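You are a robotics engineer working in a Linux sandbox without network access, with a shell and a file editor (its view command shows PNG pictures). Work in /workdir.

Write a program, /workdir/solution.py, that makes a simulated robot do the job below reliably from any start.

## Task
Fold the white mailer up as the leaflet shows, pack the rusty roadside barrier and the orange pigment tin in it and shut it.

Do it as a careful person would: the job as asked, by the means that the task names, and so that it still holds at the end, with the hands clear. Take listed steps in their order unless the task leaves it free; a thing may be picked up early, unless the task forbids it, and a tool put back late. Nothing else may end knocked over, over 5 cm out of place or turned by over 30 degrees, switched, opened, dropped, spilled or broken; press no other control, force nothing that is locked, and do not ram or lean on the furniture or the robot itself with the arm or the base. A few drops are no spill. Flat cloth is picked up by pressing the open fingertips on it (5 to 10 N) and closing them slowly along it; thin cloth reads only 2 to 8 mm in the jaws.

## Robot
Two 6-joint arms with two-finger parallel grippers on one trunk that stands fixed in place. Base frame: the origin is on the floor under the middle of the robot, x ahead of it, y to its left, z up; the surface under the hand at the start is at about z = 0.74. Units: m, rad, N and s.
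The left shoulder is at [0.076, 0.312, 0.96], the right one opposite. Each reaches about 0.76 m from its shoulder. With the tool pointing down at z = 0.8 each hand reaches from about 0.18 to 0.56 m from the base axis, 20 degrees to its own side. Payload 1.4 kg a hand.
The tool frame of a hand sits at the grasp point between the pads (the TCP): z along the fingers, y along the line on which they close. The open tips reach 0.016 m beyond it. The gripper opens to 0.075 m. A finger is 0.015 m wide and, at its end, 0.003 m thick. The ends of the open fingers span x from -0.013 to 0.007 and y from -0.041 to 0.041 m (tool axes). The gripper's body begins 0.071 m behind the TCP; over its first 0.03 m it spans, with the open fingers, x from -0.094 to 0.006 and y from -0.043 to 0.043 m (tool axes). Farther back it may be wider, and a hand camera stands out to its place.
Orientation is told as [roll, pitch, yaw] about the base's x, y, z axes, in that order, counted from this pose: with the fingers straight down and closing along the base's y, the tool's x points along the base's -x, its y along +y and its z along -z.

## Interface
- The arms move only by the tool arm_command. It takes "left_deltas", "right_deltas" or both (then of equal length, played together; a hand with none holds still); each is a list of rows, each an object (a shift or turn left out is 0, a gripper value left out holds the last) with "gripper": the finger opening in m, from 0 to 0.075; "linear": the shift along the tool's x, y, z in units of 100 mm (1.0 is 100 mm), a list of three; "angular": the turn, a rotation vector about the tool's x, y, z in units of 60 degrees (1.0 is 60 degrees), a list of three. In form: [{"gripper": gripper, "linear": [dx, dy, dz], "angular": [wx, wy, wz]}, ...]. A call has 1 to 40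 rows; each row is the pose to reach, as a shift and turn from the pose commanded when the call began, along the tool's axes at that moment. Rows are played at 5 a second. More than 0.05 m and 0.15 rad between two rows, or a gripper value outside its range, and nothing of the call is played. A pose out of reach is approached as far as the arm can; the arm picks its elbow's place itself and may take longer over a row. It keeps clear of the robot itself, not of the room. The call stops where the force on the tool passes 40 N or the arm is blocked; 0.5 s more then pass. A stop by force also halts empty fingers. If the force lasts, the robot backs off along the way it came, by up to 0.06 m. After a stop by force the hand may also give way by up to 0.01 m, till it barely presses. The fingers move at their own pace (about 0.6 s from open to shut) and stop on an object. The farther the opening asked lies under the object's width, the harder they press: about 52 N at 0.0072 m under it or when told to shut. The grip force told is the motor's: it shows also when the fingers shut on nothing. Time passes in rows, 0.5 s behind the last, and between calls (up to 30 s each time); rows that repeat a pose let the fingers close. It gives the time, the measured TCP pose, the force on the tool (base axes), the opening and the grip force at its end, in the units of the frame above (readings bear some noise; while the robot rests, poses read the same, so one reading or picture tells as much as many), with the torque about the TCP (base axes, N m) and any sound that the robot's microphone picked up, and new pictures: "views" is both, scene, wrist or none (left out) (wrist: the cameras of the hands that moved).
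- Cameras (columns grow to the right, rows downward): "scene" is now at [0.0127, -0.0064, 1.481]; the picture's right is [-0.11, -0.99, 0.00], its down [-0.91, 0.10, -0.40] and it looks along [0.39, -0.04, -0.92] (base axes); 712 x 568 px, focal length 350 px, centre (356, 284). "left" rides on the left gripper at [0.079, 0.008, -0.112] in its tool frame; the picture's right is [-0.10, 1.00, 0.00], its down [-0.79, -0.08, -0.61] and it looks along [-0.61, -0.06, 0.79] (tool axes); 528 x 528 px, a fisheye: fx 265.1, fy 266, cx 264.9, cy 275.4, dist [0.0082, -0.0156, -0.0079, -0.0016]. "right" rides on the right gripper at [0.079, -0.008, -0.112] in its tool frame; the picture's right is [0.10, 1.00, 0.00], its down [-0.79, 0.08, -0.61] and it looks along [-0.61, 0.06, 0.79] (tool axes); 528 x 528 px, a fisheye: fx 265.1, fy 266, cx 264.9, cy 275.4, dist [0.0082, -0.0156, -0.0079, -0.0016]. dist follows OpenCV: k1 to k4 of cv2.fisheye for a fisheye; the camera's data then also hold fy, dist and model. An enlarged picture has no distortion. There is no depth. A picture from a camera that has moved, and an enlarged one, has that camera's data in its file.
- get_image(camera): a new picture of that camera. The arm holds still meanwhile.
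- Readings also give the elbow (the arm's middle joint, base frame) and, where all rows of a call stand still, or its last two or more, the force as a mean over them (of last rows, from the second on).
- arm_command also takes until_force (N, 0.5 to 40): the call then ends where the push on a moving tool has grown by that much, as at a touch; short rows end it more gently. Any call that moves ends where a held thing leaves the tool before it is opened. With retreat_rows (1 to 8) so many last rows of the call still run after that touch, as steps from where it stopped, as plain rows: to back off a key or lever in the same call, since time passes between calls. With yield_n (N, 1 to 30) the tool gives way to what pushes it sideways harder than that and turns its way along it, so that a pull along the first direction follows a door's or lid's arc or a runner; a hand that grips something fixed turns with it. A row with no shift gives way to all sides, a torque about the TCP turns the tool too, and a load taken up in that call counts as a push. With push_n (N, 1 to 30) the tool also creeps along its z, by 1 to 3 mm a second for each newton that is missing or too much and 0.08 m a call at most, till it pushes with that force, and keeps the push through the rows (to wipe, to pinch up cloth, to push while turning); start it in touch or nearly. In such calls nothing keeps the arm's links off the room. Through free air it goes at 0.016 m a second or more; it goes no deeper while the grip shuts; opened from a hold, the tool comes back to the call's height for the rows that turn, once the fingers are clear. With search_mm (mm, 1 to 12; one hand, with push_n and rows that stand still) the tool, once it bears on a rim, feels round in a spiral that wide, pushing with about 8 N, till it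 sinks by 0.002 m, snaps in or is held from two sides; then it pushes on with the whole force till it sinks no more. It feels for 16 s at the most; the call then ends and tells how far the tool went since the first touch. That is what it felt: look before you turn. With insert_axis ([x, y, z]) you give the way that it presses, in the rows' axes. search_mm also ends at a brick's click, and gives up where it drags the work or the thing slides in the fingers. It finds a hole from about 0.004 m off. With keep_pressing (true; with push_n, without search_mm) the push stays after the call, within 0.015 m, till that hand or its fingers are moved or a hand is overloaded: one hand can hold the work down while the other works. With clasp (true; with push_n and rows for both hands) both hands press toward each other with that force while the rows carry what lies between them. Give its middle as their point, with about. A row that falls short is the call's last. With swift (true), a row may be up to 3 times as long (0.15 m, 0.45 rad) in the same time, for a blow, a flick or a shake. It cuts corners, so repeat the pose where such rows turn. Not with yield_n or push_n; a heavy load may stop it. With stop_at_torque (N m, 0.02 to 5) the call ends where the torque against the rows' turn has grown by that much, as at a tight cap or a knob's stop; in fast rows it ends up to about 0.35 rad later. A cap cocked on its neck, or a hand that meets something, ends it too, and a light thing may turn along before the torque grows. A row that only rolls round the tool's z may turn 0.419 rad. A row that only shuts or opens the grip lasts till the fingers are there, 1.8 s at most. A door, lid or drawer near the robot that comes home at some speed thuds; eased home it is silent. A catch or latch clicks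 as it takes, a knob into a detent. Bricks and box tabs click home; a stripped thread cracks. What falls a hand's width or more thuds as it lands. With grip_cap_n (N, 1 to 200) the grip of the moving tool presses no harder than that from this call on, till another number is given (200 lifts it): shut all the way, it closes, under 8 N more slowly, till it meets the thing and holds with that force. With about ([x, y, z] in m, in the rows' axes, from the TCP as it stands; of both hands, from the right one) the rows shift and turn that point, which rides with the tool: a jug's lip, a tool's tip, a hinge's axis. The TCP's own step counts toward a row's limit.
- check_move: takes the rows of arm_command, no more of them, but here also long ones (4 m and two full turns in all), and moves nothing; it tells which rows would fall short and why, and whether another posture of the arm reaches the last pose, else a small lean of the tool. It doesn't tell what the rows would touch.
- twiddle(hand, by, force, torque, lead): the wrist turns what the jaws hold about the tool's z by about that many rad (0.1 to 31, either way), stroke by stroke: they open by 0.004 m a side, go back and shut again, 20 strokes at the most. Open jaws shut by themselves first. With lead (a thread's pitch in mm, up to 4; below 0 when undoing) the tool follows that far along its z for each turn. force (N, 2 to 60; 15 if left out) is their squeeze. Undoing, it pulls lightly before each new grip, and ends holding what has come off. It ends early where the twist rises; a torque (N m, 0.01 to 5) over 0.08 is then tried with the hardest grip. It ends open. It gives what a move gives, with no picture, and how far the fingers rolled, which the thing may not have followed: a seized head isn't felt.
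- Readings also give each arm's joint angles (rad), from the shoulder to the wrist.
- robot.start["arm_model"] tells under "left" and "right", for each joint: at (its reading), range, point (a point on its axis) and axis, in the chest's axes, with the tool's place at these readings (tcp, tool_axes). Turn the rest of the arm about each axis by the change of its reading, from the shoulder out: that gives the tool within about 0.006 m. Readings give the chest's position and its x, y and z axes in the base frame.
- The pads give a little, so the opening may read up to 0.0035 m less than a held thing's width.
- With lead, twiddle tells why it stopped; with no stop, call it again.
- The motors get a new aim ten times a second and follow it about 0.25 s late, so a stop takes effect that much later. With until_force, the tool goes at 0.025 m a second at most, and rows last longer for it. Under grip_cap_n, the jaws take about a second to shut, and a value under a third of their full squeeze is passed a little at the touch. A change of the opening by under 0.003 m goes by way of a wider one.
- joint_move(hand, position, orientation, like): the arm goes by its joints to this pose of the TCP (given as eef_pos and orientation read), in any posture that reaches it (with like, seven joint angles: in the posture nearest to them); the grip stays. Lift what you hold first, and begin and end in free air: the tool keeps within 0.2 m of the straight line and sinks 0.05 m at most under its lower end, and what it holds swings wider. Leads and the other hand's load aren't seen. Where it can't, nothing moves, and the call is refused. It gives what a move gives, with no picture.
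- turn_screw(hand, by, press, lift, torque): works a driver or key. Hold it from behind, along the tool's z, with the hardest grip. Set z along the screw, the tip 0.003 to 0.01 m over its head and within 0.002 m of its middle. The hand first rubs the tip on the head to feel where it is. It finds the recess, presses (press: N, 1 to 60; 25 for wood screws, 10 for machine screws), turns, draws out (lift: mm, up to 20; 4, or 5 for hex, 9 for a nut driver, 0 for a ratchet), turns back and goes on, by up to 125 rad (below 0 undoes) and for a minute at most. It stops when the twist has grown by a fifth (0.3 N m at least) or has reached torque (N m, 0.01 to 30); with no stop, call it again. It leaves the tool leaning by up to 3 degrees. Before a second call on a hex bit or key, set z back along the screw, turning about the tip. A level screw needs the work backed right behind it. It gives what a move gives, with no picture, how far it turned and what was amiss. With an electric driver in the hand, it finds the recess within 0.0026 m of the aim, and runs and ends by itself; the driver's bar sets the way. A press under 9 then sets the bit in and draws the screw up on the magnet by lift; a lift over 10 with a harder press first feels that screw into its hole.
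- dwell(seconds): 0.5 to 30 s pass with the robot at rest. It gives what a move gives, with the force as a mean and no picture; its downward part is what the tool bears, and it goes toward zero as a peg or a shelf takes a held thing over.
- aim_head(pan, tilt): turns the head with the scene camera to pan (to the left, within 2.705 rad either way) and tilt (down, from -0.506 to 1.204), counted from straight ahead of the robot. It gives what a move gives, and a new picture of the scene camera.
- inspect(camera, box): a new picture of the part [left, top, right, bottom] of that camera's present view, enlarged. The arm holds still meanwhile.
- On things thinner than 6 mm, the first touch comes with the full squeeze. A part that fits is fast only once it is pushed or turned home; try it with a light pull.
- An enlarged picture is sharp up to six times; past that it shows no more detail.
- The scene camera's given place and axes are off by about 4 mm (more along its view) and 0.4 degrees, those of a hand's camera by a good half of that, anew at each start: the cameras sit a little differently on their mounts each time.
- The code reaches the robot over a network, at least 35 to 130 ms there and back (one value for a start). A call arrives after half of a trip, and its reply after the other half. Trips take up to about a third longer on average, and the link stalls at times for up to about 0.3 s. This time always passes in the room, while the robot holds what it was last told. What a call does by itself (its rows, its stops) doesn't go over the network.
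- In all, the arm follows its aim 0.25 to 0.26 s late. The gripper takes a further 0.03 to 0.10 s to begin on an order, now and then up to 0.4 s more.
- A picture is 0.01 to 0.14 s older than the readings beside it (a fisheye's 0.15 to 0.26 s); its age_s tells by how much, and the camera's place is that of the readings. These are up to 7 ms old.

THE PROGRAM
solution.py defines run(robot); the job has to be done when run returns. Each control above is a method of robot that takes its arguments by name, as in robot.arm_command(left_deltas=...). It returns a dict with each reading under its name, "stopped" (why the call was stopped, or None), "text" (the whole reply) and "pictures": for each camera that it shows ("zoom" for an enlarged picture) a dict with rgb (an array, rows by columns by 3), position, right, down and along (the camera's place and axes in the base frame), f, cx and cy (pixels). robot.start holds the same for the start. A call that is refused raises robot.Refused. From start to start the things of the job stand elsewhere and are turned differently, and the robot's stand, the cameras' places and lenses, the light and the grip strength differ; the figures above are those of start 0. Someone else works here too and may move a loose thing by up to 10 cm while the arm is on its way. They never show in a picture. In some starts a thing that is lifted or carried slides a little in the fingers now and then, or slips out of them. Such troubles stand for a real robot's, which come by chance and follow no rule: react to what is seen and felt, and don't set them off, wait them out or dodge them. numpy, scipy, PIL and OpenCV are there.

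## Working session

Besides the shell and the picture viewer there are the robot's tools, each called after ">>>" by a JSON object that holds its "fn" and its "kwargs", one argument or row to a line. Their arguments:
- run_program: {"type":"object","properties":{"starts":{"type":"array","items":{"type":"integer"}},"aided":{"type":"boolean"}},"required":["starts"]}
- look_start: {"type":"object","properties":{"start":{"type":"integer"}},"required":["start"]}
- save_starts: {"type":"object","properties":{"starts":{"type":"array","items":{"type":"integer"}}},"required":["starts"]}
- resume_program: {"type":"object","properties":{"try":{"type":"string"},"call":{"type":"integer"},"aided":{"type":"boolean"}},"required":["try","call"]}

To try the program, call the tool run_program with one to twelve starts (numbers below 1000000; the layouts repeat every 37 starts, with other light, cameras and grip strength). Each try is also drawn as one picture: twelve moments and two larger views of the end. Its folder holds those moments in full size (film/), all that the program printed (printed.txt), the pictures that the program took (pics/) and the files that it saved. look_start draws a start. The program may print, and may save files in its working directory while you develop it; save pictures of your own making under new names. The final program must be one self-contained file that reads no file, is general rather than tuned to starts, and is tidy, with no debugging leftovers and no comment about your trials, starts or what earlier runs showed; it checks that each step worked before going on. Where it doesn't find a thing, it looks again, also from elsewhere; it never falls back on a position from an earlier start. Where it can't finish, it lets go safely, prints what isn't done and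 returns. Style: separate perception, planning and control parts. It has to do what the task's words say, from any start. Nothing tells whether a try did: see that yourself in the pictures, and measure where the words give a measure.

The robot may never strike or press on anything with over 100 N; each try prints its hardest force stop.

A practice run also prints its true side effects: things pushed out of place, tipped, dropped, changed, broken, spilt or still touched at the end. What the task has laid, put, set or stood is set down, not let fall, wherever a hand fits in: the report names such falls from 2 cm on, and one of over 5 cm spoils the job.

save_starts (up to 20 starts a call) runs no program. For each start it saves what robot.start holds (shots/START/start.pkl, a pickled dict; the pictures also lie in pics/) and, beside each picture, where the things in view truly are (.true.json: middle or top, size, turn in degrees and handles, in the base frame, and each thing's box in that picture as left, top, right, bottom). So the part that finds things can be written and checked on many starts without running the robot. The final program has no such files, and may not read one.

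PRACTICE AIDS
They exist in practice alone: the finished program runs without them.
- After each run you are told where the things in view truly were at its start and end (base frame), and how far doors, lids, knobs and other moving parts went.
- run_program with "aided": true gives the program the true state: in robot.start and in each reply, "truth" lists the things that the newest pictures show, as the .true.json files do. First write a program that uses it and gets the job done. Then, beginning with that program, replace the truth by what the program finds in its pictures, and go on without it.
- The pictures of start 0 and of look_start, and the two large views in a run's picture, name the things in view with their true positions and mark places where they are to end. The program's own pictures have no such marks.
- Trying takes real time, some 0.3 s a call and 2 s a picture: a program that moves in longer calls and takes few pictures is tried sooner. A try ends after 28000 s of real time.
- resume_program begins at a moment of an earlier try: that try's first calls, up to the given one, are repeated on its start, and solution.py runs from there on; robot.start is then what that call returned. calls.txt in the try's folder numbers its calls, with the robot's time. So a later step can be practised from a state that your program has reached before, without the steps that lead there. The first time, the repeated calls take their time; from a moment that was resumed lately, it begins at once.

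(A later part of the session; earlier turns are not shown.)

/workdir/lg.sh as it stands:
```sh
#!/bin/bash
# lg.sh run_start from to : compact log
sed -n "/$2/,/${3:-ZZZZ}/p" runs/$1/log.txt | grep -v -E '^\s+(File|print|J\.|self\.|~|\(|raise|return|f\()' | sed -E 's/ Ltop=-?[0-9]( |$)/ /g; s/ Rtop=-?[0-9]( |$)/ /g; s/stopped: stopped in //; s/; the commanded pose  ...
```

```bash
cd /workdir && F='s/ (Lfe|Lbe|Lwall|Ltop|Linner|Rfe|Rbe|Rwall|Rtop|Rinner|front)=-?[0-9]+//g'; for s in 16 45; do echo "-- $s"; W=300 ./lg.sh 068_start$s '>> shut' | sed -E "$F" | sed -n '/tuck:leave/,$p' | cut -c1-140; done; echo -- 50;  W=300 ./lg.sh 068_start50 '>> shut' | sed -E "$F" | sed -n '/tuck:leave/,$p' | cut -c1-140; sed -n '/def steer/,/def squeeze/p' dev/ctrl.py
```

```text
-- 16
[656] tuck:leave L tip[7, -33, 148] err[1, 0, 1] w=58.0 F[0, 0, -2] | lid=85 @389,29,-97
[657] let_go: R tip[47, 130, 62] err[0, 2, 1] w=75.0 F[-1, -2, -2] |  @389,29,-97
[659] look 145/205 back=87 lid=85 flap=90 Lwing=88 Rwing=87 @386,35,-97 | true:  389,29,-97
[659] look 137/265 back=87 lid=42 flap=86 Lwing=88 Rwing=88 @386,34,-97 | true: lid=85 flap=92 389,29,-97
[659] look 118/249 back=87 lid=-4 flap=74 Lwing=89 Rwing=89 @386,34,-97 | true: lid=85 flap=92 389,29,-97
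plan(1) the lid L 0.0 x=0 out=90 lean_x=-1 lean_y=-1 roll=46
[663] look 152/174 back=87 lid=85 flap=90 Lwing=88 Rwing=87 @386,33,-97 | true:  389,29,-97
[665] close:lead L tip[-1, -26, 83] err[-2, -2, 0] w=0.0 F[1, 2, 1] |  @389,29,-97
[666] close:close L tip[-2, -27, 69] err[-2, -2, -2] w=0.0 F[0, 1, 1] | lid=94 flap=86 @389,29,-97
[667] close:leave L tip[0, -25, 139] err[0, 0, 2] w=0.0 F[4, 6, 0] |  @389,29,-97
[669] look 109/122 back=88 lid=99 flap=90 Lwing=88 Rwing=87 @387,34,-97 | true:  389,29,-97
[669] look 134/186 back=88 lid=53 flap=46 Lwing=88 Rwing=87 @387,33,-97 | true:  389,29,-97
[669] look 85/154 back=87 flap=76 Lwing=87 Rwing=83 @386,33,-97 | true:  389,29,-97
== shut call 669 t=1590 real=3776 cpu=216
>> end
{} [([0.412, 0.029, 0.755], -98.0, 0), ([0.366, 0.031, 0.752], -21.0, 0)]
== end call 669 t=1590 real=3776 cpu=216
-- 45
[673] tuck:leave L tip[7, -30, 149] err[1, 3, 1] w=58.2 F[0, -2, -2] |  @382,33,-95
[674] let_go: R tip[29, 131, 58] err[0, 3, 0] w=75.0 F[-1, 2, -1] |  @382,33,-95
[676] look 125/164 back=86 lid=87 flap=90 Lwing=88 Rwing=89 @385,37,-95 | true:  382,33,-95
[676] look 138/244 back=87 lid=48 flap=61 Lwing=88 Rwing=89 @386,37,-95 | true: lid=89 flap=89 382,33,-95
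[676] look 109/243 back=87 lid=10 flap=49 Lwing=91 Rwing=90 @385,36,-95 | true: lid=89 flap=89 382,33,-95
plan(1) the lid L 0.0 x=2 out=86 lean_x=-0 lean_y=-1 roll=62
[680] look 141/156 back=86 lid=85 flap=90 Lwing=88 Rwing=89 @385,36,-95 | true: lid=89 382,33,-95
[682] close:lead L tip[1, -18, 83] err[0, 1, -1] w=0.0 F[0, 0, 1] |  @382,33,-95
[683] close:close L tip[2, -20, 71] err[0, 0, 0] w=0.0 F[0, 0, 2] | lid=94 flap=84 @382,33,-95
[684] close:leave L tip[1, -18, 137] err[0, 2, -1] w=0.0 F[-1, 0, -1] |  @382,33,-95
[686] look 117/117 back=86 lid=85 flap=90 Lwing=88 Rwing=89 @384,38,-95 | true:  382,33,-95
[686] look 116/149 back=86 lid=58 flap=45 Lwing=88 Rwing=88 @384,38,-95 | true:  382,33,-95
[686] look 92/129 back=87 lid=-5 flap=66 Lwing=88 Rwing=90 @385,38,-95 | true:  382,33,-95
== shut call 686 t=1562 real=3566 cpu=225
>> end
{} [([0.402, 0.031, 0.755], -97.0, 0), ([0.356, 0.026, 0.752], -168.0, 0)]
== end call 686 t=1562 real=3566 cpu=225
-- 50
[736] tuck:leave L tip[3, -28, 145] err[-2, 4, -2] w=58.3 F[-1, -6, -3] | lid=90 @417,17,-103
[737] let_go: R tip[33, 132, 54] err[3, 4, -7] w=74.9 F[0, -4, -1] |  @417,17,-103
[739] look 147/209 back=87 lid=87 flap=90 Lwing=88 Rwing=87 @418,11,-103 | true:  417,17,-103
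[739] look 126/202 back=87 lid=63 flap=98 Lwing=88 Rwing=86 @419,12,-103 | true: lid=90 flap=88 417,17,-103
[739] look 120/263 back=87 lid=-6 flap=77 Lwing=89 Rwing=86 @418,10,-103 | true: lid=90 flap=88 417,17,-103
plan(1) the lid L 0.0 x=0 out=94 lean_x=0 lean_y=-0 roll=-139
[743] look 189/215 back=87 lid=87 flap=90 Lwing=88 Rwing=87 @419,11,-103 | true:  417,17,-103
[745] close:lead L tip[-3, -27, 79] err[-3, 0, -1] w=0.0 F[1, 0, 2] | flap=88 @417,17,-103
[746] close:close L tip[-2, -29, 70] err[-2, 0, -1] w=0.0 F[-1, 1, 3] | lid=95 flap=84 @417,17,-103
[747] close:leave L tip[-3, -27, 137] err[-3, 2, -1] w=0.0 F[-2, -3, -3] |  @417,17,-103
[749] look 105/123 back=87 lid=70 flap=90 Lwing=88 Rwing=86 @418,11,-103 | true:  417,17,-103
[749] look 147/204 back=87 lid=56 flap=40 Lwing=88 Rwing=87 @418,11,-103 | true:  417,17,-103
[749] look 100/148 back=87 lid=-4 flap=66 Lwing=88 Rwing=87 @418,11,-103 | true:  417,17,-103
plan(2) the back wall R 0.2 along=3 lean=50 away=10 flip=1
[752] look 190/317 back=87 lid=55 flap=40 Lwing=88 Rwing=86 @416,11,-103 | true: lid=95 417,17,-103
plan(1) the flap L 0.0 along=0 tilt=22 lean=0 flip=-0
[756] look 152/259 back=87 lid=56 flap=40 Lwing=88 Rwing=85 @419,14,-103 | true: lid=95 Rwing=89 417,17,-103
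[758] tuck:close L tip[3, -48, 128] err[-3, 2, -5] w=60.0 F[2, 5, 1] |  @417,17,-103
[759] tuck:close L tip[4, -36, 97] err[-1, 6, -2] w=60.0 F[1, 5, -1] |  @417,17,-103
[760] tuck:close L tip[5, -10, 92] err[-1, 14, 6] w=60.0 F[0, -2, 0] |  @417,17,-103
[761] tuck:close L tip[1, -37, 86] err[-5, -2, -4] w=43.9 F[0, 3, -1] | lid=97 flap=82 @417,17,-103
[762] tuck:close L tip[4, -30, 87] err[-1, 1, -2] w=43.9 F[-1, -3, 2] |  @417,17,-103
[763] tuck:close L tip[7, -44, 81] err[1, -8, -5] w=43.7 F[0, -5, 2] |  @406,20,-100
[764] tuck:close L tip[3, -55, 73] err[-3, -15, -9] w=43.9 F[0, -6, 1] |  @402,22,-100
[765] tuck:close L tip[-12, -45, 190] err[-1, 3, 0] w=60.0 F[0, 0, -1] | lid=87 flap=89 @424,14,-102
[766] let_go: R tip[40, 130, 55] err[4, 3, -7] w=74.9 F[0, -2, -2] | @423,14,-102
[768] look 159/195 back=87 lid=76 flap=93 Lwing=88 Rwing=85 @425,8,-102 | true: lid=87 423,14,-102
[768] look 148/211 back=87 lid=61 flap=104 Lwing=87 Rwing=85 @425,9,-102 | true: lid=87 flap=89 Rwing=89 423,14,-102
[768] look 117/251 back=87 lid=27 flap=105 Lwing=88 Rwing=85 @424,9,-102 | true: lid=87 flap=89 423,14,-102
plan(1) the lid L 0.0 x=-1 out=88 lean_x=-1 lean_y=0 roll=46
[773] look 191/213 back=87 lid=83 flap=93 Lwing=88 Rwing=85 @424,6,-102 | true: lid=87 423,14,-102
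[775] close:lead L tip[-4, -20, 84] err[-3, 2, -1] w=0.0 F[0, 2, 2] |  @423,14,-102
[776] close:close L tip[-4, -22, 69] err[-3, 2, -2] w=0.0 F[4, 6, 2] | lid=96 flap=82 @423,14,-102
[777] close:leave L tip[-3, -23, 137] err[-2, 1, -1] w=0.0 F[-3, -3, -2] |  @423,14,-102
[779] look 121/141 back=87 lid=70 flap=90 Lwing=88 Rwing=85 @424,8,-102 | true:  423,14,-102
[779] look 121/161 back=87 lid=61 flap=41 Lwing=88 Rwing=86 @424,8,-102 | true:  423,14,-102
[779] look 103/149 back=87 flap=66 Lwing=88 Rwing=87 @424,9,-102 | true:  423,14,-102
== shut call 779 t=1717 real=3752 cpu=218
>> end
{} [([0.445, 0.009, 0.755], 80.0, 0), ([0.392, -0.018, 0.752], -135.0, 0)]
== end call 779 t=1717 real=3752 cpu=218
    def steer(self, hand, steps, within=0.016):
        """Follows steps in contact, and adds what one falls short by to the next; gives how many were reached."""
        arm = self[hand]
        for reached, step in enumerate(steps):
            done = self.follow(hand, [step])
            if not done or arm.lag() > within:
                return reached
            arm.trim = np.clip(arm.trim + 0.7 * (arm.target - arm.angles()), -arm.kin.TRIM, arm.kin.TRIM)
        return len(steps)

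    def travel(self, hand, way, opening):
        """Goes through free air by these joint angles."""
        arm = self[hand]
        arm.trim = np.zeros(6)
        done = self.run(hand, [(q, np.zeros(6), opening, 0.16) for q in way + way[-1:]])
        if done and (arm.adrift or np.abs(arm.angles() - arm.target).max() > 0.03):
            arm.aim, arm.adrift = arm.kin.forward(arm.measured + arm.kin.FRICTION * arm.drag)[:2], False
            arm.target = arm.angles()
            done = self.run(hand, [(way[-1], np.zeros(6), opening, 0.16)])
        return done

    def settle(self, hand, within=0.001):
        """Works off what the joints' friction leaves of the last move in free air."""
        arm = self[hand]
        for _ in range(3):
            miss = arm.target - arm.angles()
            if arm.lag() < within:
                break
            off = np.abs(miss) > 0.0012
            arm.trim = arm.trim + 0.8 * np.clip(miss, -0.02, 0.02) * off
            arm.drag = np.where(off, np.clip(arm.drag + 1.2 * np.sign(miss), -1, 1), arm.drag)
            self.play(hand, [(*arm.command(arm.target, arm.torque), arm.opening)])

    def anchor(self, hand, step):
        """Takes a hand that has made contact to be where this step has it."""
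        arm = self[hand]
        arm.shift = arm.shift + step.p + step.R @ step.tip - arm.place(step.tip / MM)

    def squeeze(self, hand, opening, force=200):
```

```bash
cd /workdir && cat dev/model.py
```

```text
CARD = 0.003


def arc(centre, radius, start, end, count=6):
    a = np.radians(np.linspace(start, end, count))
    return list(zip(centre[0] + radius * np.cos(a), centre[1] + radius * np.sin(a)))


def mirrored(half):
    """The whole of a line that is given on its +X side."""
    return half + [(-x, y) for x, y in half[::-1]]


class Panel:
    """A stiff piece of the blank: its crease and its cut edges, in millimetres on the flat blank."""

    def __init__(self, name, parent, pivot, outward, cuts, outline=None):
        self.name, self.parent = name, parent
        self.pivot = np.r_[pivot, 0.0] / 1000
        self.outward = np.r_[outward, 0.0]
        self.axis = np.cross(self.outward, UP)
        self.along = np.abs(self.axis) * (-1 if outward[0] and pivot[1] > 0 else 1)
        self.outline = np.array(outline or cuts[0], float) / 1000
        self.cuts = [np.array(c, float) / 1000 for c in cuts]
        self.corner = self.outline.min(0)
        size = np.ceil((self.outline.max(0) - self.corner) * 2000).astype(int) + 1
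        self.mask = np.zeros(size[::-1], np.uint8)
        cv2.fillPoly(self.mask, [np.round((self.outline - self.corner) * 2000).astype(np.int32)], 1)

    def holds(self, xy):
        i = np.round((xy - self.corner) * 2000).astype(int)
        inside = ((i >= 0) & (i < self.mask.shape[::-1])).all(-1)
        inside[inside] = self.mask[i[inside][:, 1], i[inside][:, 0]] > 0
        return inside


def blank_panels():
    """X runs along the front wall, Y toward the lid, from the middle of the floor."""
    front_edge = mirrored([(94.8, -126.9)] + arc((0, -126.9), 10.8, 0, 75, 4))
    panels = [
        Panel("floor", None, (0, 0), (1, 0), [], mirrored([(98.3, -61.5), (98.3, 61.5)])),
        Panel("front", "floor", (0, -61.5), (0, -1), [front_edge], front_edge + [(-94.8, -61.5), (94.8, -61.5)]),
        Panel("back", "floor", (0, 61.5), (0, 1), [], mirrored([(94.8, 61.5), (94.8, 126.5)])),
        Panel("lid", "back", (0, 126.5), (0, 1), [], mirrored([(87.5, 126.5), (87.5, 246.5)])),
        Panel("flap", "lid", (0, 246.5), (0, 1), [mirrored([(83.1, 248.5)] + arc((61.1, 285), 22, 0, 90))]),
    ]
    for side, s in (("left", -1), ("right", 1)):
        def line(points, t=1):
            return [(s * x, t * y) for x, y in points]

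        def both(points):
            return line(points) + line(points[::-1], -1)
        for end, t in (("front", -1), ("back", 1)):
            ear = line([(97, 65), (149.5, 65), (153.5, 69), (153.5, 109), (128.5, 122.8), (97, 124.8)], t)
            panels.append(Panel(f"{side} {end} ear", end, (s * 94.8, t * 94.5), (s, 0), [ear],
                                line([(94.8, 65)], t) + ear + line([(94.8, 125)], t)))
        inner = both([(170.1, 59), (234.7, 56.3)])
        rim = line([(171, 59), (234.7, 56.3), (234.7, 45)])
        wing = line([(89, 129.5), (104, 134.4), (120, 146.3), (133, 162), (144, 181), (144, 221.2), (89, 241)])
        panels += [
            Panel(side + " wall", "floor", (s * 98.3, 0), (s, 0),
                  [line([(99, 63.3), (163.3, 63.3)], t) for t in (1, -1)], both([(98.3, 63.3), (163.3, 63.3)])),
            Panel(side + " top", side + " wall", (s * 163.3, 0), (s, 0), [], both([(163.3, 59), (170.1, 59)])),
            Panel(side + " inner", side + " top", (s * 170.1, 0), (s, 0),
                  [rim, both([(234.7, 19)]), [(x, -y) for x, y in rim]], inner),
            Panel(side + " wing", "lid", (s * 87.5, 185), (s, 0), [wing],
                  line([(87.5, 129)]) + wing + line([(87.5, 242)])),
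        ]
    return panels


PANELS = blank_panels()
INDEX = {p.name: i for i, p in enumerate(PANELS)}


def ancestry():
    table = np.zeros((len(PANELS), len(PANELS)), bool)
    for i, p in enumerate(PANELS[1:], 1):
        table[i] = table[INDEX[p.parent]]
        table[i, i] = True
    return table


CARRIED_BY = ancestry()


class Mailer:
    """Where the floor lies and how far each crease is folded; frames take the flat blank to each panel's place."""

    def __init__(self, origin, R, angles=None):
        self.origin, self.R = np.array(origin, float), np.array(R, float)
        self.angles = np.zeros(len(PANELS)) if angles is None else np.array(angles, float)
        self.yaw = np.degrees(np.arctan2(self.R[1, 0], self.R[0, 0]))
        self.frames = [(self.R, self.origin + self.R[:, 2] * CARD / 2)]
        for p, angle in zip(PANELS[1:], self.angles[1:]):
            R, t = self.frames[INDEX[p.parent]]
            fold = rot(p.axis, angle)
            self.frames.append((R @ fold, t + R @ (p.pivot - fold @ p.pivot)))

    def __getitem__(self, name):
        return float(np.degrees(self.angles[INDEX[name]]))

    def folded(self, changes):
        angles = self.angles.copy()
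        for name, degrees in changes.items():
            angles[INDEX[name]] = np.radians(degrees)
        return Mailer(self.origin, self.R, angles)

    @property
    def pose(self):
        return np.r_[self.origin[:2], self.yaw]

    @property
    def ajar(self):
        """How many degrees the lid is short of shut."""
        return 180 - self["back"] - self["lid"]

    def lid_at(self, ajar, flap):
        return self.folded({"lid": 180 - self["back"] - ajar, "flap": flap})

    def latched(self, side):
        return self[side + " wall"] > 80 and self[side + " top"] > 70

    def locked(self):
        """The creases that a side holds fast once it is rolled in, with their angles."""
        angles = {}
        for side in filter(self.latched, HANDS):
            angles.update({name: 90 for name in INDEX if name.startswith(side) and "wing" not in name}, front=86, back=87)
        return angles

    def encloses(self, points, margin=0.0):
        """Whether these points lie over the floor, by so many millimetres, with walls round them."""
        x, y, _ = np.moveaxis(np.abs((points - self.origin) @ self.R) / MM, -1, 0)
        return (x < 90 - margin) & (y < 60 - margin) & all(map(self.latched, HANDS))

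    def laid(self, x, y, yaw):
        return Mailer([x, y, TABLE], rot(UP, np.radians(yaw)), self.angles)

    def toward(self, other, share):
        turn = cv2.Rodrigues(rotvec(other.R @ self.R.T) * share)[0]
        return Mailer(self.origin + share * (other.origin - self.origin), turn @ self.R,
                      self.angles + share * (other.angles - self.angles))

    def at(self, x, y, z=0.0):
        """The point so many millimetres from the floor's middle, in the mailer's axes."""
        return self.origin + self.way(x, y, z) * MM

    def way(self, x, y, z=0.0):
        return vector(x, y, z) @ self.R.T

    def axes(self, name):
        """A panel's directions: along its crease (with X, or Y, or down once it stands), away from it, and inside."""
        panel, R = PANELS[INDEX[name]], self.frames[INDEX[name]][0]
        return R @ panel.along, R @ panel.outward, R[:, 2]

    def on(self, name, along, out, inside=0.0):
        """The point so many millimetres from the middle of a panel's crease, in the panel's directions."""
        R, t = self.frames[INDEX[name]]
        return t + R @ PANELS[INDEX[name]].pivot + vector(along, out, inside) @ np.array(self.axes(name)) * MM


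def sprung_back(folded):
    """The angle at which a crease comes to rest after it was folded so far."""
    return max(0.0, 0.6 * (folded - 16))


def crease_moment(name, rest, angle):
    """What it takes (N m) to hold a crease that rested at one angle at another."""
    panel = PANELS[INDEX[name]]
    length = np.ptp(panel.outline @ panel.axis[:2])
    rest = max(rest, 0.0)
    return (1.3 if "wall" in name else 0.7) * length * np.clip((angle - rest) / (rest / 1.5 + 16), 0, 1)


def rim_of(mailer):
    """Points round all the panels."""
    rims = [np.linspace(p.outline, np.roll(p.outline, 1, 0), 4 if len(p.outline) < 8 else 1, endpoint=False)
            for p in PANELS]
    return np.vstack([rim.reshape(-1, 2) @ R[:, :2].T + t for rim, (R, t) in zip(rims, mailer.frames)])
```

```bash
cd /workdir && sed -n '/^def edge_points/,$p;' dev/vision.py | head -5; grep -n '^def \|^class \|^[A-Z_]* = ' dev/vision.py dev/survey.py dev/eyes.py; sed -n '/^def fit_mailer/,$p' dev/vision.py; sed -n '/def track/,/^$/p;/^def merit/,/^$/p' dev/eyes.py; sed -n '/^def find_mailer/,/^$/p' dev/survey.py
```

```text
dev/vision.py:3:class View:
dev/vision.py:59:def edge_samples():
dev/vision.py:83:EDGES = edge_samples()
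dev/vision.py:86:def card_along(frames, eye, points, skip):
dev/vision.py:101:def outline_in(view, frames, counted=None):
dev/vision.py:126:def find_edges(view, pixel, normal, reach):
dev/vision.py:142:def agreement(mailer, views, counted):
dev/vision.py:153:def fit_mailer(mailer, views, pose_spread, angle_spread, counted=None, reaches=(30, 20, 12, 8, 5, 3, 3)):
dev/vision.py:197:def find_fingertip(view, guess):
dev/vision.py:213:def mount_error(view, p, R, opening):
dev/vision.py:229:def search_creases(mailer, views, spans):
dev/survey.py:3:class Overhead:
dev/survey.py:20:def blobs(mask, opening=1, closing=1):
dev/survey.py:26:def wood_colour(top):
dev/survey.py:33:def find_table(top, wood):
dev/survey.py:42:def covered_by(mailer, view, top, margin):
dev/survey.py:51:def find_mailer(view, wood, mailer, count=1, within=1.0, turned_by=180):
dev/survey.py:70:def leaflet_at(x, y, yaw, width=0.43):
dev/survey.py:77:def find_leaflet(top, wood, table, covered):
dev/survey.py:97:GOODS = {"barrier": (0.144, 0.036, 0.024), "tin": (0.041, 0.041, 0.019)}
dev/survey.py:100:def good_at(name, x, y, yaw, ground=TABLE):
dev/survey.py:104:def shape_of(name, yaw, cell):
dev/survey.py:115:def band(outside, low, high):
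dev/survey.py:119:def mean_under(values, stencil):
dev/survey.py:125:def tin_scores(top, red):
dev/survey.py:132:def barrier_scores(top, light, yaw):
dev/survey.py:144:def find_good(name, view, around, within, cell, ground, on_ground, yaws=np.radians(np.arange(0, 180, 4))):
dev/eyes.py:3:ON_TABLE = np.array([0.006, 0.006, 0.0, 0.0, 0.0, 0.04])
dev/eyes.py:4:LOOSE = np.array([0.015, 0.015, 0.0, 0.0, 0.0, 0.08])
dev/eyes.py:5:CUT_AT_START = np.zeros(len(PANELS))
dev/eyes.py:6:CLOSE = (10, 8, 5, 3, 3)
dev/eyes.py:9:def merit(fit):
dev/eyes.py:13:def camera_pose(kin, q, errors, seat):
dev/eyes.py:23:class Eyes:
def fit_mailer(mailer, views, pose_spread, angle_spread, counted=None, reaches=(30, 20, 12, 8, 5, 3, 3)):
    """Moves the mailer, its creases and the cameras, each within its spread, till the outlines agree.

    Gives the mailer, and for each panel how many points of its edges agree and how many should show.
    """
    count = 6 + len(PANELS)
    spread = np.concatenate([pose_spread, angle_spread] + [v.spread for v in views]) + 1e-7
    moved = np.zeros(len(spread))
    for reach in reaches:
        hinges = np.array([R @ p.pivot + t for p, (R, t) in zip(PANELS, mailer.frames)])
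        axes = np.array([R @ p.axis for p, (R, t) in zip(PANELS, mailer.frames)])
        rows, offsets, owners, expected = [], [], [], np.zeros(len(PANELS))
        for k, view in enumerate(views):
            panel, place, pixel, normal = outline_in(view, mailer.frames, counted)
            if not len(panel):
                continue
            expected += np.bincount(panel, minlength=len(PANELS))
            offset, found = find_edges(view, pixel, normal, reach)
            panel, place, pixel, normal, offset = (v[found] for v in (panel, place, pixel, normal, offset))
            pull = np.stack([np.sum((view.project(place + d * 1e-4) - pixel) * normal, 1) for d in np.eye(3)], 1) * 1e4
            J = np.zeros((len(panel), len(spread)))
            J[:, :6] = np.hstack([pull, np.cross(place - mailer.origin, pull)])
            J[:, 6:count] = np.sum(np.cross(axes, place[:, None] - hinges) * pull[:, None], 2) * CARRIED_BY[panel]
            J[:, count + 6 * k:count + 6 * k + 6] = -np.hstack([pull, np.cross(place - view.hub, pull)])
            rows.append(J * spread)
            offsets.append(offset)
            owners.append(panel)
        if not rows:
            return mailer, expected, expected
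        J, offset, panel = np.vstack(rows), np.concatenate(offsets), np.concatenate(owners)
        step = np.zeros(len(spread))
        noise = 1.0 + reach / 3
        for scale in reach * np.array([1.0, 0.5, 0.3, 0.2, 0.2]):
            weight = 1 / (1 + ((offset - J @ step) / scale) ** 2) / noise ** 2
            step = np.linalg.solve(J.T @ (J * weight[:, None]) + np.eye(len(spread)), J.T @ (weight * offset) - moved)
        moved += step
        miss = np.abs(offset - J @ step)
        step = step * spread
        mailer = Mailer(mailer.origin + step[:3], cv2.Rodrigues(step[3:6])[0] @ mailer.R, mailer.angles + step[6:count])
        for k, view in enumerate(views):
            view.nudge(step[count + 6 * k:count + 6 * k + 6])
    return mailer, np.bincount(panel[miss < 1.5], minlength=len(PANELS)), expected


def find_fingertip(view, guess):
    """The pixel of a dark fingertip's end before a bright ground."""
    fine = 6
    grid = np.stack(np.meshgrid(np.arange(-20, 20, 1 / fine), np.arange(-16, 24, 1 / fine)), -1)
    patch = view.sample(view.rgb[..., 0].astype(np.float32), guess + grid)
    level = (np.percentile(patch, 3) + np.median(patch[:10 * fine])) / 2
    labels = cv2.connectedComponents((patch < level).astype(np.uint8))[1]
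    if not labels[-1].any():
        return None
    rows, columns = np.nonzero(labels == np.bincount(labels[-1][labels[-1] > 0]).argmax())
    end = rows < rows.min() + 4 * fine
    if rows.min() == 0 or not 10 < end.sum() / fine ** 2 < 36:
        return None
    return guess + [columns[end].mean() / fine - 20, rows.min() / fine - 16]


def mount_error(view, p, R, opening):
    """How far a hand camera sits from its given place, in tool axes, by where it sees the fingertips."""
    tips = p + np.array([[0.0056, s * (opening / 2 + 0.00185), 0.016] for s in (-1, 1)]) @ R.T
    guess = view.project(tips)
    seen = [find_fingertip(view, g) for g in guess]
    if any(s is None for s in seen):
        return None
    shift = np.zeros(3)
    for _ in range(3):
        now = view.project(tips - R @ shift)
        J = np.stack([(view.project(tips - R @ (shift + d * 1e-4)) - now).ravel() for d in np.eye(3)], 1) * 1e4
        miss = (np.array(seen) - now).ravel()
        shift += np.linalg.lstsq(J, miss, rcond=None)[0]
    return shift - [0, 0, 0.0025] if np.abs(miss).max() < 1.2 and np.linalg.norm(shift) < 0.015 else None


def search_creases(mailer, views, spans):
    """The mailer with each of these creases at the angle within its span at which the views agree best."""
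    names, beam = sorted(spans, key=INDEX.get), [(0.0, mailer)]
    for i, name in enumerate(names):
        carried, later = CARRIED_BY[:, INDEX[name]], CARRIED_BY[:, [INDEX[each] for each in names[i + 1:]]].any(1)
        angles, peaks = np.arange(spans[name][0], spans[name][1] + 1, 1.5), []
        for score, state in beam:
            scores = [score + agreement(state.folded({name: a}), views, carried & ~later) - abs(a - mailer[name]) / 15 for a in angles]
            peaks += [(scores[k], state.folded({name: angles[k]})) for k in range(len(angles)) if scores[k] == max(scores[max(k - 2, 0):k + 3])]
        beam = sorted(peaks, key=lambda peak: -peak[0])[:4 if (carried & later).any() else 1]
    return beam[0][1]
def merit(fit):
    return fit[1].sum() - 0.45 * fit[2].sum()

    def track(self, mailer, views, unsure, pose_spread=ON_TABLE):
        """The mailer as these views show it, and for each panel how many points of its edges agree and should show.

def find_mailer(view, wood, mailer, count=1, within=1.0, turned_by=180):
    """Places, so near to its last one, at which a mailer of this shape is pale where the wood round it is not."""
    cell, half = 0.005, 90
    top = Overhead(view, (0.1, -0.35), (0.75, 0.65), cell)
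    frame = Overhead(view, mailer.origin[:2] - half * cell, mailer.origin[:2] + (half + 0.5) * cell, cell)
    light, _, blue = top.tones(wood)
    pale = np.clip(np.minimum((blue - 0.06) / 0.08, (light + blue + 0.45) / 0.15), 0, 1)
    pale = np.pad(np.where(top.seen & (light > -0.9), 2 * pale - 1, 0), half).astype(np.float32)
    found, too_far = [], np.linalg.norm(top.xy - mailer.origin[:2], axis=2) > within
    for yaw in mailer.yaw + np.arange(-turned_by, turned_by, 4):
        shape = covered_by(mailer.laid(*mailer.origin[:2], yaw), view, frame, 0).astype(np.float32)
        ring = cv2.dilate(shape, np.ones((9, 9))) - shape
        match = cv2.matchTemplate(pale, shape / shape.sum() - ring / ring.sum(), cv2.TM_CCORR) / 2 - too_far
        found.append((match.max(), *top.xy.reshape(-1, 2)[match.argmax()], yaw))
    found = np.array(found)
    peaks = found[(found[:, 0] >= np.roll(found[:, 0], 1)) & (found[:, 0] >= np.roll(found[:, 0], -1))]
    return [mailer.laid(*pose) for score, *pose in sorted(peaks.tolist(), reverse=True)[:count] if score > 0.35]
```

```bash
cd /workdir && cat dev/plan.py
```

```text
def hand_balls():
    """Balls that fill the hand, in tool axes: x, y, z, radius, and the finger (-1 or 1) that each rides on."""
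    balls = []
    for depth, count in ((1.5, 2), (8, 3), (16, 3), (25, 4), (36, 4), (48, 4), (62, 5), (76, 5)):
        radius = 1.5 + depth / 8
        far = np.interp(depth, (0, 56, 71), (-5, -55, -95))
        balls += [(x, s * radius, 16 - depth, radius, s) for s in (-1, 1)
                  for x in np.linspace(7 - radius, far + 1.4 * radius, count)]
    balls += [(x, y, -86, 17, 0) for x in (-81, -57, -33, -9) for y in (-31, 0, 31)]
    balls += [(-44, 0, z, 33, 0) for z in (-115, -140)]
    balls += [(x, 0, -95 - 0.4 * x, 10, 0) for x in (15, 32, 49, 66)] + [(85, 0, -125, 21, 0)]
    return np.array(balls) * [MM, MM, MM, MM, 1]


HAND = hand_balls()
LINKS = np.array([(4, 0, 0, 36), (4, -30, 0, 38), (4, -9, 63, 40), (3, 0, 0, 48), (3, -55, 15, 45), (3, -115, 38, 48),
                  (3, -197, 34, 58), (2, 0, 0, 56), (2, -90, 0, 44)]) * [1, MM, MM, MM]
RADII = np.r_[HAND[:, 3], LINKS[:, 3]]
FINGERS = np.r_[HAND[:, 4] != 0, np.zeros(len(LINKS), bool)]
TIPS = FINGERS * np.where(np.r_[HAND[:, 2], LINKS[:, 3]] > 0.005, 1.0, 0.004)
PALM = np.r_[(HAND[:, 2] > -0.11) & (HAND[:, 4] == 0), np.zeros(len(LINKS))] * 0.016
SLACK = np.where(FINGERS, 0.006, 0.016)


def arm_balls(kin, q, opening):
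    p, R, points, axes = kin.forward(q)
    local = HAND[:, :3] + HAND[:, 4:] * vector(0, column(opening) * MM / 2, 0)
    end = LINKS[:, 0].astype(int)
    along = unit(points[..., end, :] - points[..., end - 1, :])
    links = points[..., end, :] + along * LINKS[:, 1:2] + np.cross(along, axes[..., 1:2, :]) * LINKS[:, 2:3]
    return np.concatenate([p[..., None, :] + local @ np.swapaxes(R, -1, -2), links], -2)


def panel_fields():
    """For each panel the distance to its outline on a millimetre grid round its middle."""
    grid = np.stack(np.meshgrid(np.arange(-160, 161), np.arange(-160, 161), indexing="ij"), -1) * MM
    middles = np.array([np.r_[(p.outline.min(0) + p.outline.max(0)) / 2, 0] for p in PANELS])
    fields = [cv2.distanceTransform((~p.holds(grid + m[:2])).astype(np.uint8), cv2.DIST_L2, 5) * MM
              for p, m in zip(PANELS, middles)]
    return middles, np.array(fields, np.float32)


MIDDLES, FIELDS = panel_fields()


def card_gaps(mailer, points):
    """The distance of each point from each panel."""
    R, t = (np.array(v) for v in zip(*mailer.frames))
    corner = np.einsum("pi,pij->jp", t, R) + MIDDLES.T - [[0.1605], [0.1605], [0]]
    x, y, z = np.tensordot(R.transpose(2, 0, 1).astype(np.float32), points.T.astype(np.float32), 1) - column(corner).astype(np.float32)
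    cells = np.clip(x * 1000, 0, 320).astype(np.int32) * 321 + np.clip(y * 1000, 0, 320).astype(np.int32)
    aside = FIELDS.take(cells + np.arange(len(PANELS), dtype=np.int32)[:, None] * 321 ** 2)
    return np.sqrt(aside ** 2 + np.maximum(np.abs(z) - CARD / 2, 0) ** 2)


class Block:
    """A box, turned by the yaw and leaning along its length."""

    def __init__(self, centre, size, yaw=0.0, lean=0.0):
        self.centre, self.half, self.yaw = np.array(centre, float), np.array(size, float) / 2, yaw
        self.R = rot(UP, yaw) @ rot((0, 1, 0), lean)

    def rim(self):
        """Points along its edges."""
        return self.centre + vector(*np.meshgrid(np.linspace(-1, 1, 7), (-1, 1), (-1, 1))).reshape(-1, 3) * self.half @ self.R.T

    def gaps(self, points):
        flat = np.reshape(points, (-1, 3)).T
        beyond = np.abs(self.R.T @ flat - column(self.centre @ self.R)) - column(self.half)
        gap = np.sqrt(np.sum(np.maximum(beyond, 0) ** 2, 0)) + np.minimum(beyond.max(0), 0)
        return gap.reshape(np.shape(points)[:-1])


TRUNK = [Block((0.045, 0, 0.66), (0.23, 0.82, 0.46)), Block((0, 0, 1.2), (0.14, 0.14, 0.7)),
         Block((0.06, 0.3, 0.93), (0.13, 0.13, 0.16)), Block((0.06, -0.3, 0.93), (0.13, 0.13, 0.16))]


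GUARDED = [Block((0.045, 0, 0.645), (0.23, 0.86, 0.46)), *TRUNK[1:]]
GUARD_RADII = RADII + PALM


def guard_gaps(kin, asked, opening):
    """How far a pose that is asked for keeps from those that the robot refuses for its own sake, in units of slack."""
    balls = arm_balls(kin, asked, opening)[..., :-3, :] - kin.displaced
    gap = np.min([block.gaps(balls) for block in GUARDED], 0) - GUARD_RADII[:-3]
    return np.minimum(gap.min(-1) / 0.03, kin.margin(asked) / 0.06)


class Step:
    """A point of the tool (tip: mm, tool axes) at a place, the mailer's state, and the push and the moment given there."""

    def __init__(self, place, R, tip, opening, mailer, touch=(), push=(0, 0, 0), speed=0.05, moment=(0, 0, 0)):
        self.R, self.tip, self.opening, self.mailer = R, np.asarray(tip, float) * MM, opening, mailer
        self.p = place - turned(R, self.tip)
        self.touch, self.push, self.speed = touch, np.asarray(push, float), speed
        self.moment = np.asarray(moment, float)


def turned_about(points, poses):
    """Where the points of a thing are when it is laid on the table at each (x, y, yaw)."""
    x, y, yaw = np.moveaxis(poses[..., None, :], -1, 0)
    c, s = cosd(yaw), sind(yaw)
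    return vector(x + c * points[:, 0] - s * points[:, 1], y + s * points[:, 0] + c * points[:, 1], TABLE + points[:, 2])


class Room:
    """What the hands must keep clear of."""

    def __init__(self):
        self.blocks = {}
        self.near, self.far, self.right, self.left = 0.0, 1.0, -1.0, 1.0

    def on_table(self, points):
        """How far within the table's edges these points lie."""
        x, y = points[..., 0], points[..., 1]
        return np.minimum(np.minimum(x - self.near, self.far - x), np.minimum(y - self.right, self.left - y))

    def bears(self, points):
        return self.on_table(points) > 0.012

    def mailer_gaps(self, mailer, poses):
        """How far the mailer, laid at each (x, y, yaw), keeps from other things and from falling off the table."""
        rim = (rim_of(mailer) - mailer.origin) @ mailer.R
        points = turned_about(np.vstack([rim, [0, 0.02, 0]]), poses)
        gap = self.on_table(points[..., -1, :]) - 0.045
        for block in self.blocks.values():
            gap = np.minimum(gap, block.gaps(points).min(-1))
        return gap

    def load_gaps(self, points, mailer):
        """How far the points of a carried thing keep from everything, in units of its slack."""
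        gap = np.minimum(points[..., 2] - TABLE, card_gaps(mailer, points.reshape(-1, 3)).min(0).reshape(points.shape[:-1]) - 0.006)
        return np.min([gap] + [block.gaps(points) for block in (*self.blocks.values(), *TRUNK)], 0) / 0.008

    def gaps(self, balls, mailer, touch=(), others=None):
        """How far each ball keeps from everything, in units of its slack."""
        gap = balls[..., 2] - TABLE + np.where(FINGERS & ("table" in touch), 1.0, 0.0)
        if "footing" in touch:
            gap = np.minimum(gap, np.where(TIPS > 0.5, self.on_table(balls) - 0.003, 1.0))
        for name, block in self.blocks.items():
            gap = np.minimum(gap, block.gaps(balls) + np.where(FINGERS & (name in touch), 1.0, 0.0))
        for block in TRUNK:
            gap[..., :-3] = np.minimum(gap[..., :-3], block.gaps(balls[..., :-3, :]))
        if mailer is not None:
            card = card_gaps(mailer, balls.reshape(-1, 3)).reshape((-1,) + balls.shape[:-1])
            card[[INDEX[name] for name in touch if name in INDEX]] += FINGERS
            card[[INDEX[name[:-5]] for name in touch if name.endswith(" face")]] += TIPS
            card[[INDEX[name[:-1]] for name in touch if name.endswith("!")]] += PALM
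            gap = np.minimum(gap, card.min(0))
        if others is not None:
            centres, radii, flat = (v.astype(np.float32) for v in (*others, balls.reshape(-1, 3)))
            apart = np.sum(flat ** 2, 1)[:, None] + np.sum(centres ** 2, 1) - 2 * flat @ centres.T
            gap = np.minimum(gap, (np.sqrt(np.maximum(apart, 0)) - radii - 0.008).min(1).reshape(gap.shape))
        return (gap - RADII) / SLACK


def steps_of(stroke):
    return [step for part in stroke.values() for step in part]


class Planner:
    def __init__(self, room, kin):
        self.room, self.kin = room, kin
        self.random = np.random.default_rng(0)

    def swept(self, hand, steps):
        """The balls of an arm all along its steps, as an obstacle for the other arm."""
        kin = self.kin[hand]
        keep = ~FINGERS | (np.arange(len(RADII)) % 3 == 0)
        balls = [arm_balls(kin, kin.inverse(s.p, s.R)[0], s.opening)[keep] for s in steps]
        balls, radii = np.concatenate(balls), np.tile(RADII[keep], len(steps))
        distinct = np.unique(np.round(np.c_[balls, radii] / 0.014), axis=0, return_index=True)[1]
        return balls[distinct], radii[distinct]

    def judge(self, hand, steps, cost, others, shortlist):
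        """Adds what the joint limits and the gaps cost; only the most hopeful few are checked for gaps."""
        kin, count = self.kin[hand], len(cost)

        def each(name, *shape):
            return np.stack([np.broadcast_to(getattr(step, name), (count, *shape)) for step in steps])
        p = each("p", 3)
        q, margin = kin.inverse(p, each("R", 3, 3))
        near = np.linalg.norm(np.diff(p, axis=0), axis=2) < 0.1
        leap = (near * np.abs(np.diff(q, axis=0)).max(2) > 1.5).any(0)
        margin = np.where(leap, -1.0, margin.min(0))
        cost = cost + 10 * np.maximum(1 - margin / 0.2, 0) ** 2 + 100 * (margin < 0.01)
        order = np.argsort(cost)[:shortlist if cost.min() < 100 else 10]
        q, opening = q[:, order], each("opening")[:, order]
        balls = arm_balls(kin, q, opening)
        gap = np.min([self.room.gaps(balls[i], s.mailer, s.touch, None if i and np.array_equal(q[i], q[i - 1]) else others)
                      for i, s in enumerate(steps)], 0)
        torque, easing = kin.load(q, *(each(name, 3)[:, order] for name in ("tip", "push", "moment")))
        gap = np.c_[gap, guard_gaps(kin, kin.asked(q, torque), opening).min(0)]
        crowding = np.maximum(1 - gap, 0) ** 2
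        cost = cost[order] + 20 * (1 - 1 / easing.max(0))
        return order, cost + 10 * crowding.max(1) + 10 * crowding.mean(1) + 100 * (gap.min(1) < 0)

    def choose(self, hand, build, ranges, others=None, rounds=5):
        """The best values for build(**values); a range is (low, high) or (low, high, liked, how far off costs 1).

        Gives the cost and the values. From a cost of 100 on, the stroke can't be done.
        """
        low, high, liked, leeway = np.array([(*r, 0, np.inf)[:4] for r in ranges.values()], float).T
        values = self.random.uniform(low, high, (600, len(low)))
        for i in range(rounds):
            cost = np.sum(((values - liked) / leeway) ** 2, 1)
            steps = steps_of(build(**dict(zip(ranges, values.T))))
            order, cost = self.judge(hand, steps, cost, others, 40 if i else 150)
            best = values[order[np.argsort(cost)[:5]]]
            mutants = best[self.random.integers(0, 5, 35)] + self.random.normal(size=(35, len(low))) * (
                high - low) * 0.15 * 0.6 ** i
            values = np.vstack([best, np.clip(mutants, low, high)])
        return cost.min(), dict(zip(ranges, best[0]))

    def route(self, hand, start, goal, opening, mailer, others, load=None):
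        """Joint angles to pass through on a free way from start to goal, or None; load are points in the tool's axes."""
        kin = self.kin[hand]

        def gaps(q):
            gap = np.min(self.room.gaps(arm_balls(kin, q, opening), mailer, (), others) / np.where(FINGERS, wide, 1), -1)
            gap = np.minimum(gap, 1.5 * guard_gaps(kin, kin.asked(q), opening))
            if load is None:
                return gap
            p, R = kin.forward(q)[:2]
            return np.minimum(gap, self.room.load_gaps(p[..., None, :] + load @ np.swapaxes(R, -1, -2), mailer).min(-1))

        def free(way):
            for a, b in zip(way[:-1], way[1:]):
                q = np.linspace(a, b, int(np.abs(b - a).max() / 0.035) + 2)
                need = np.minimum(*(g - 0.2 + np.abs(q - end).max(1) * 10 * wary ** 2 / wide for g, end in ends))
                if (gaps(q) < np.minimum(need, 0.8 * wary)).any():
                    return False
            return True
        for wary, wide, kinds in ((1.0, 3.0, 2), (1.0, 1.8, 3), (1.0, 1.0, 5), (0.4, 1.0, 5)):
            ends = [(gaps(q), q) for q in (start, goal)]
            if free([start, goal]):
                return [goal]
            for count, scatter in ((1, 0.2), (2, 0.2), (1, 0.5), (2, 0.4), (2, 0.7))[:kinds]:
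                share = self.random.uniform(0, 1, (300, 1, 1)) if count == 1 else np.array([[[0.05], [0.95]]])
                vias = start + share * (goal - start) + self.random.normal(size=(300, count, 6)) * scatter
                vias = np.clip(vias, kin.LOW + 0.1, kin.HIGH - 0.1)
                vias = vias[(gaps(vias) > 1.5).all(1) & (vias[..., 2] > 0.6).all(1)]
                ways = [np.vstack([start, via, goal]) for via in vias]
                ways.sort(key=lambda way: np.linalg.norm(np.diff(way, axis=0) * [2, 2, 2, 1, 1, 0.5], axis=1).sum())
                for way in ways[:50]:
                    if free(way):
                        return list(way[1:])
        return None

    def slide_way(self, mailer, goal):
        """Poses (x, y, yaw) by which the mailer gets to the goal clear of all else, or None."""
        start = mailer.pose
        turn = (goal[2] - start[2] + 180) % 360 - 180
        ends = vector(*goal[:2], start[2] + turn - np.sign(turn) * 360 * (np.arange(400) % 4 == 3))
        shares = np.linspace(0, 1, 25)[1:, None, None]
        bulges = self.random.normal(size=(2, 400, 3)) * [0.07, 0.12, 20] * np.linspace(0, 1, 400)[:, None]
        ways = start + shares * (ends - start) + np.sin(np.pi * shares) * (bulges[0] + (2 * shares - 1) * bulges[1])
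        gap = self.room.mailer_gaps(mailer, ways)
        cost = np.linalg.norm(np.diff(ways, axis=0) * [1, 1, 0.003], axis=2).sum(0)
        cost += 0.3 * np.mean(np.maximum(1 - gap / 0.03, 0) ** 2, 0)
        cost += np.mean(np.maximum(np.abs(ways[..., 0] - 0.38) - 0.06, 0), 0) * 5
        cost += 100 * (gap.min(0) < min(0.004, self.room.mailer_gaps(mailer, start) - 0.002))
        return ways[:, cost.argmin()] if cost.min() < 100 else None

    def places(self, mailer, liked):
        """Poses (x, y, yaw) at which the mailer lies clear of all else, from the nearest to the liked one on."""
        astray = np.random.default_rng(0).normal(size=(2400, 3)) * np.linspace(0, 4, 2400)[:, None]
        astray = astray[np.argsort(np.linalg.norm(astray, axis=1))]
        poses = liked + astray * [0.025, 0.05, 14]
        chosen = []
        for i in np.flatnonzero((self.room.mailer_gaps(mailer, poses) > 0.012) & (np.abs(poses[:, 0] - 0.41) < 0.1)):
            if np.all(np.linalg.norm(astray[i] - astray[chosen], axis=1) > max(0.9, 0.33 * np.linalg.norm(astray[i]))):
                chosen.append(i)
        return poses[chosen[:60]]

    def spots(self, name, mailer, home):
        """Poses (x, y, yaw) at which one of the goods is much less in the way of the work than now, the best first."""
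        room, good = self.room, self.room.blocks[name]
        now = np.r_[good.centre[:2], np.degrees(good.yaw)]
        poses = np.vstack([now, self.random.uniform((max(room.near, 0.24), room.right, -50), (0.56, room.right + 0.2, 50), (3000, 3))])
        points = turned_about(((good.rim() - good.centre) @ good.R)[::2] + good.half[2] * UP, poses)
        leeway = 0.05 * np.minimum(np.abs(points[..., 0] - home[0]) / 0.14, 1) ** 2
        cost = np.maximum(points[..., 1] - home[1] + 0.35 - leeway, 0).max(1) + 0.04 * np.linalg.norm(poses[:, :2] - now[:2], axis=1)
        gap = np.minimum(room.on_table(points) + 0.025, card_gaps(mailer, points.reshape(-1, 3)).min(0).reshape(len(poses), -1))
        for block in [block for key, block in room.blocks.items() if key not in (name, "next table")]:
            gap = np.minimum(gap, block.gaps(points))
        better = np.flatnonzero((gap.min(1) > 0.037) & (cost < cost[0] - 0.02))
        return poses[better[np.argsort(cost[better])][:60:12]]

    def lookouts(self, hand, mailer, count):
        """Postures, as unlike as may be, from which the hand's camera sees the mailer well."""
        kin, n = self.kin[hand], 6000
        p = mailer.origin + self.random.uniform((-0.2, -0.25, 0.09), (0.1, 0.25, 0.17), (n, 3))
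        R = leaning(mailer, *self.random.uniform((-45, -45, -180), (45, 45, 180), (n, 3)).T)
        q, margin = kin.inverse(p, R)
        camera, sight = p + R @ [0.08, 0, -0.11], R @ [-0.45, 0, 0.89]
        aside = np.linalg.norm(camera + sight * (TABLE - camera[:, 2:]) / sight[:, 2:] - mailer.at(0, 40), axis=1)
        q = q[np.argsort(aside + (margin < 0.15) + (sight[:, 2] > -0.5))[:min(300, np.sum(margin > 0.15) // 4)]]
        q = q[(self.room.gaps(arm_balls(kin, q, OPEN), mailer).min(1) > 2.5) & (guard_gaps(kin, q, OPEN) > 2)]
        chosen = [q[0]]
        while len(chosen) < count:
            apart = np.linalg.norm((q[:, None] - chosen) * [2, 2, 2, 1.5, 1.5, 0.7], axis=2)
            chosen.append(q[apart.min(1).argmax()])
        return chosen[:1] + sorted(chosen[1:], key=lambda posture: posture[5])
```

```bash
cd /workdir && sed -n '/def track/,$p' dev/eyes.py; sed -n '279,297p' runs/068_start7/calls.txt | cut -c1-160; grep -n -E '^\[28[0-9]\]|^\[29[0-6]\]' runs/068_start7/texts.txt | head -3 | cut -c1-200; ls runs/068_start7/ | tr '\n' ' ' | cut -c1-900; W=260 ./lg.sh 068_start7 '>> front' | grep -E '^\[(280|289|296|302)\]'
```

```text
    def track(self, mailer, views, unsure, pose_spread=ON_TABLE):
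        """The mailer as these views show it, and for each panel how many points of its edges agree and should show.

        unsure gives for some creases the angles between which they are searched; a side that fits badly is searched anew.
        """
        locked, cameras = mailer.locked(), [(v.position, v.R, v.hub) for v in views]
        shown = np.array([name not in locked or name.split()[-1] not in ("ear", "inner") for name in INDEX])
        angle_spread = np.where(mailer.angles != 0, 0.06, 0.01)
        angle_spread[[INDEX[name] for name in (*locked, "left top", "right top")]] = 0.012

        def fit(state, spans, *options):
            for view, camera in zip(views, cameras):
                view.position, view.R, view.hub = camera
            angle_spread[[INDEX[name] for name in spans]] = 0.06
            return fit_mailer(state, views, pose_spread, angle_spread, *options)
        unsure = {name: span for name, span in unsure.items() if name not in locked}
        loose = CARRIED_BY[:, [INDEX[name] for name in unsure]].any(1)
        rough = fit_mailer(mailer.folded(locked), views, pose_spread, angle_spread / 2, shown & ~loose)[0]
        best = fit(search_creases(rough, views, unsure), unsure, shown, CLOSE)
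        for wall, inner in ((side + " wall", side + " inner") for side in HANDS):
            mailer, agreed, expected = best
            side = CARRIED_BY[:, INDEX[wall]]
            if wall not in locked and mailer[wall] > 10 and agreed[side].sum() < 0.7 * expected[side].sum() - 8:
                spans = {wall: (0, 66), inner: (25, 95)}
                best = max(best, fit(search_creases(mailer, views, spans), spans, shown, CLOSE), key=merit)
        return best
279 624.3 s get_image
280 624.4 s inspect
281 633.5 s arm_command
282 639.8 s arm_command
283 640.6 s arm_command
284 642.0 s arm_command
285 644.1 s arm_command
286 649.8 s arm_command
287 650.6 s arm_command
288 651.7 s aim_head
289 652.0 s inspect
290 654.6 s aim_head
291 654.8 s inspect
292 656.7 s aim_head
293 656.9 s inspect
294 665.4 s arm_command
295 665.6 s get_image
296 665.7 s inspect
297 667.7 s arm_command
calls.txt cp_aside.pkl cp_cal.pkl cp_edges.pkl cp_ends.pkl cp_sur.pkl film film.png log.txt look039.pkl look078.pkl look086.pkl look089.pkl look098.pkl look101.pkl look111.pkl look114.pkl look124.pkl look127.pkl look137.pkl look140.pkl look148.pkl look151.pkl look161.pkl look164.pkl look174.pkl look177.pkl look183.pkl look186.pkl look197.pkl look200.pkl look208.pkl look211.pkl look217.pkl look220.pkl look226.pkl look229.pkl look235.pkl look238.pkl look244.pkl look247.pkl look253.pkl look256.pkl look262.pkl look265.pkl look271.pkl look274.pkl look280.pkl look289.pkl look296.pkl look302.pkl look309.pkl look315.pkl look319.pkl look325.pkl look332.pkl look338.pkl look342.pkl look348.pkl look355.pkl look363.pkl look370.pkl look376.pkl ov039.jpg ov078.jpg ov086.jpg ov089.jpg ov098.jpg ov101.jpg ov111.jpg ov114.jpg ov124.jpg ov127.jpg ov137.jpg ov140.jpg ov148.jpg ov151.jpg ov161.jpg ov164.jpg 
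[280] look 444/466 front=50 back=36 Lbe=76 Linner=47 Rbe=75 Rinner=37 @376,236,-60 | true:  373,231,-60 z1 tilt1
[289] look 353/416 front=50 back=36 Lbe=76 Linner=47 Rbe=73 Rinner=32 @379,271,-60 | true:  376,264,-60 z1 tilt1
[296] look 130/737 front=47 back=36 flap=-4 Lbe=77 Linner=49 Rbe=75 Rinner=32 @391,260,-56 | true: Linner=44 383,315,-57 z2 tilt1
[302] look 349/407 front=61 back=36 Lbe=76 Linner=48 Rbe=73 Rinner=29 @386,323,-57 | true: front=48 384,315,-56 z2 tilt1
```

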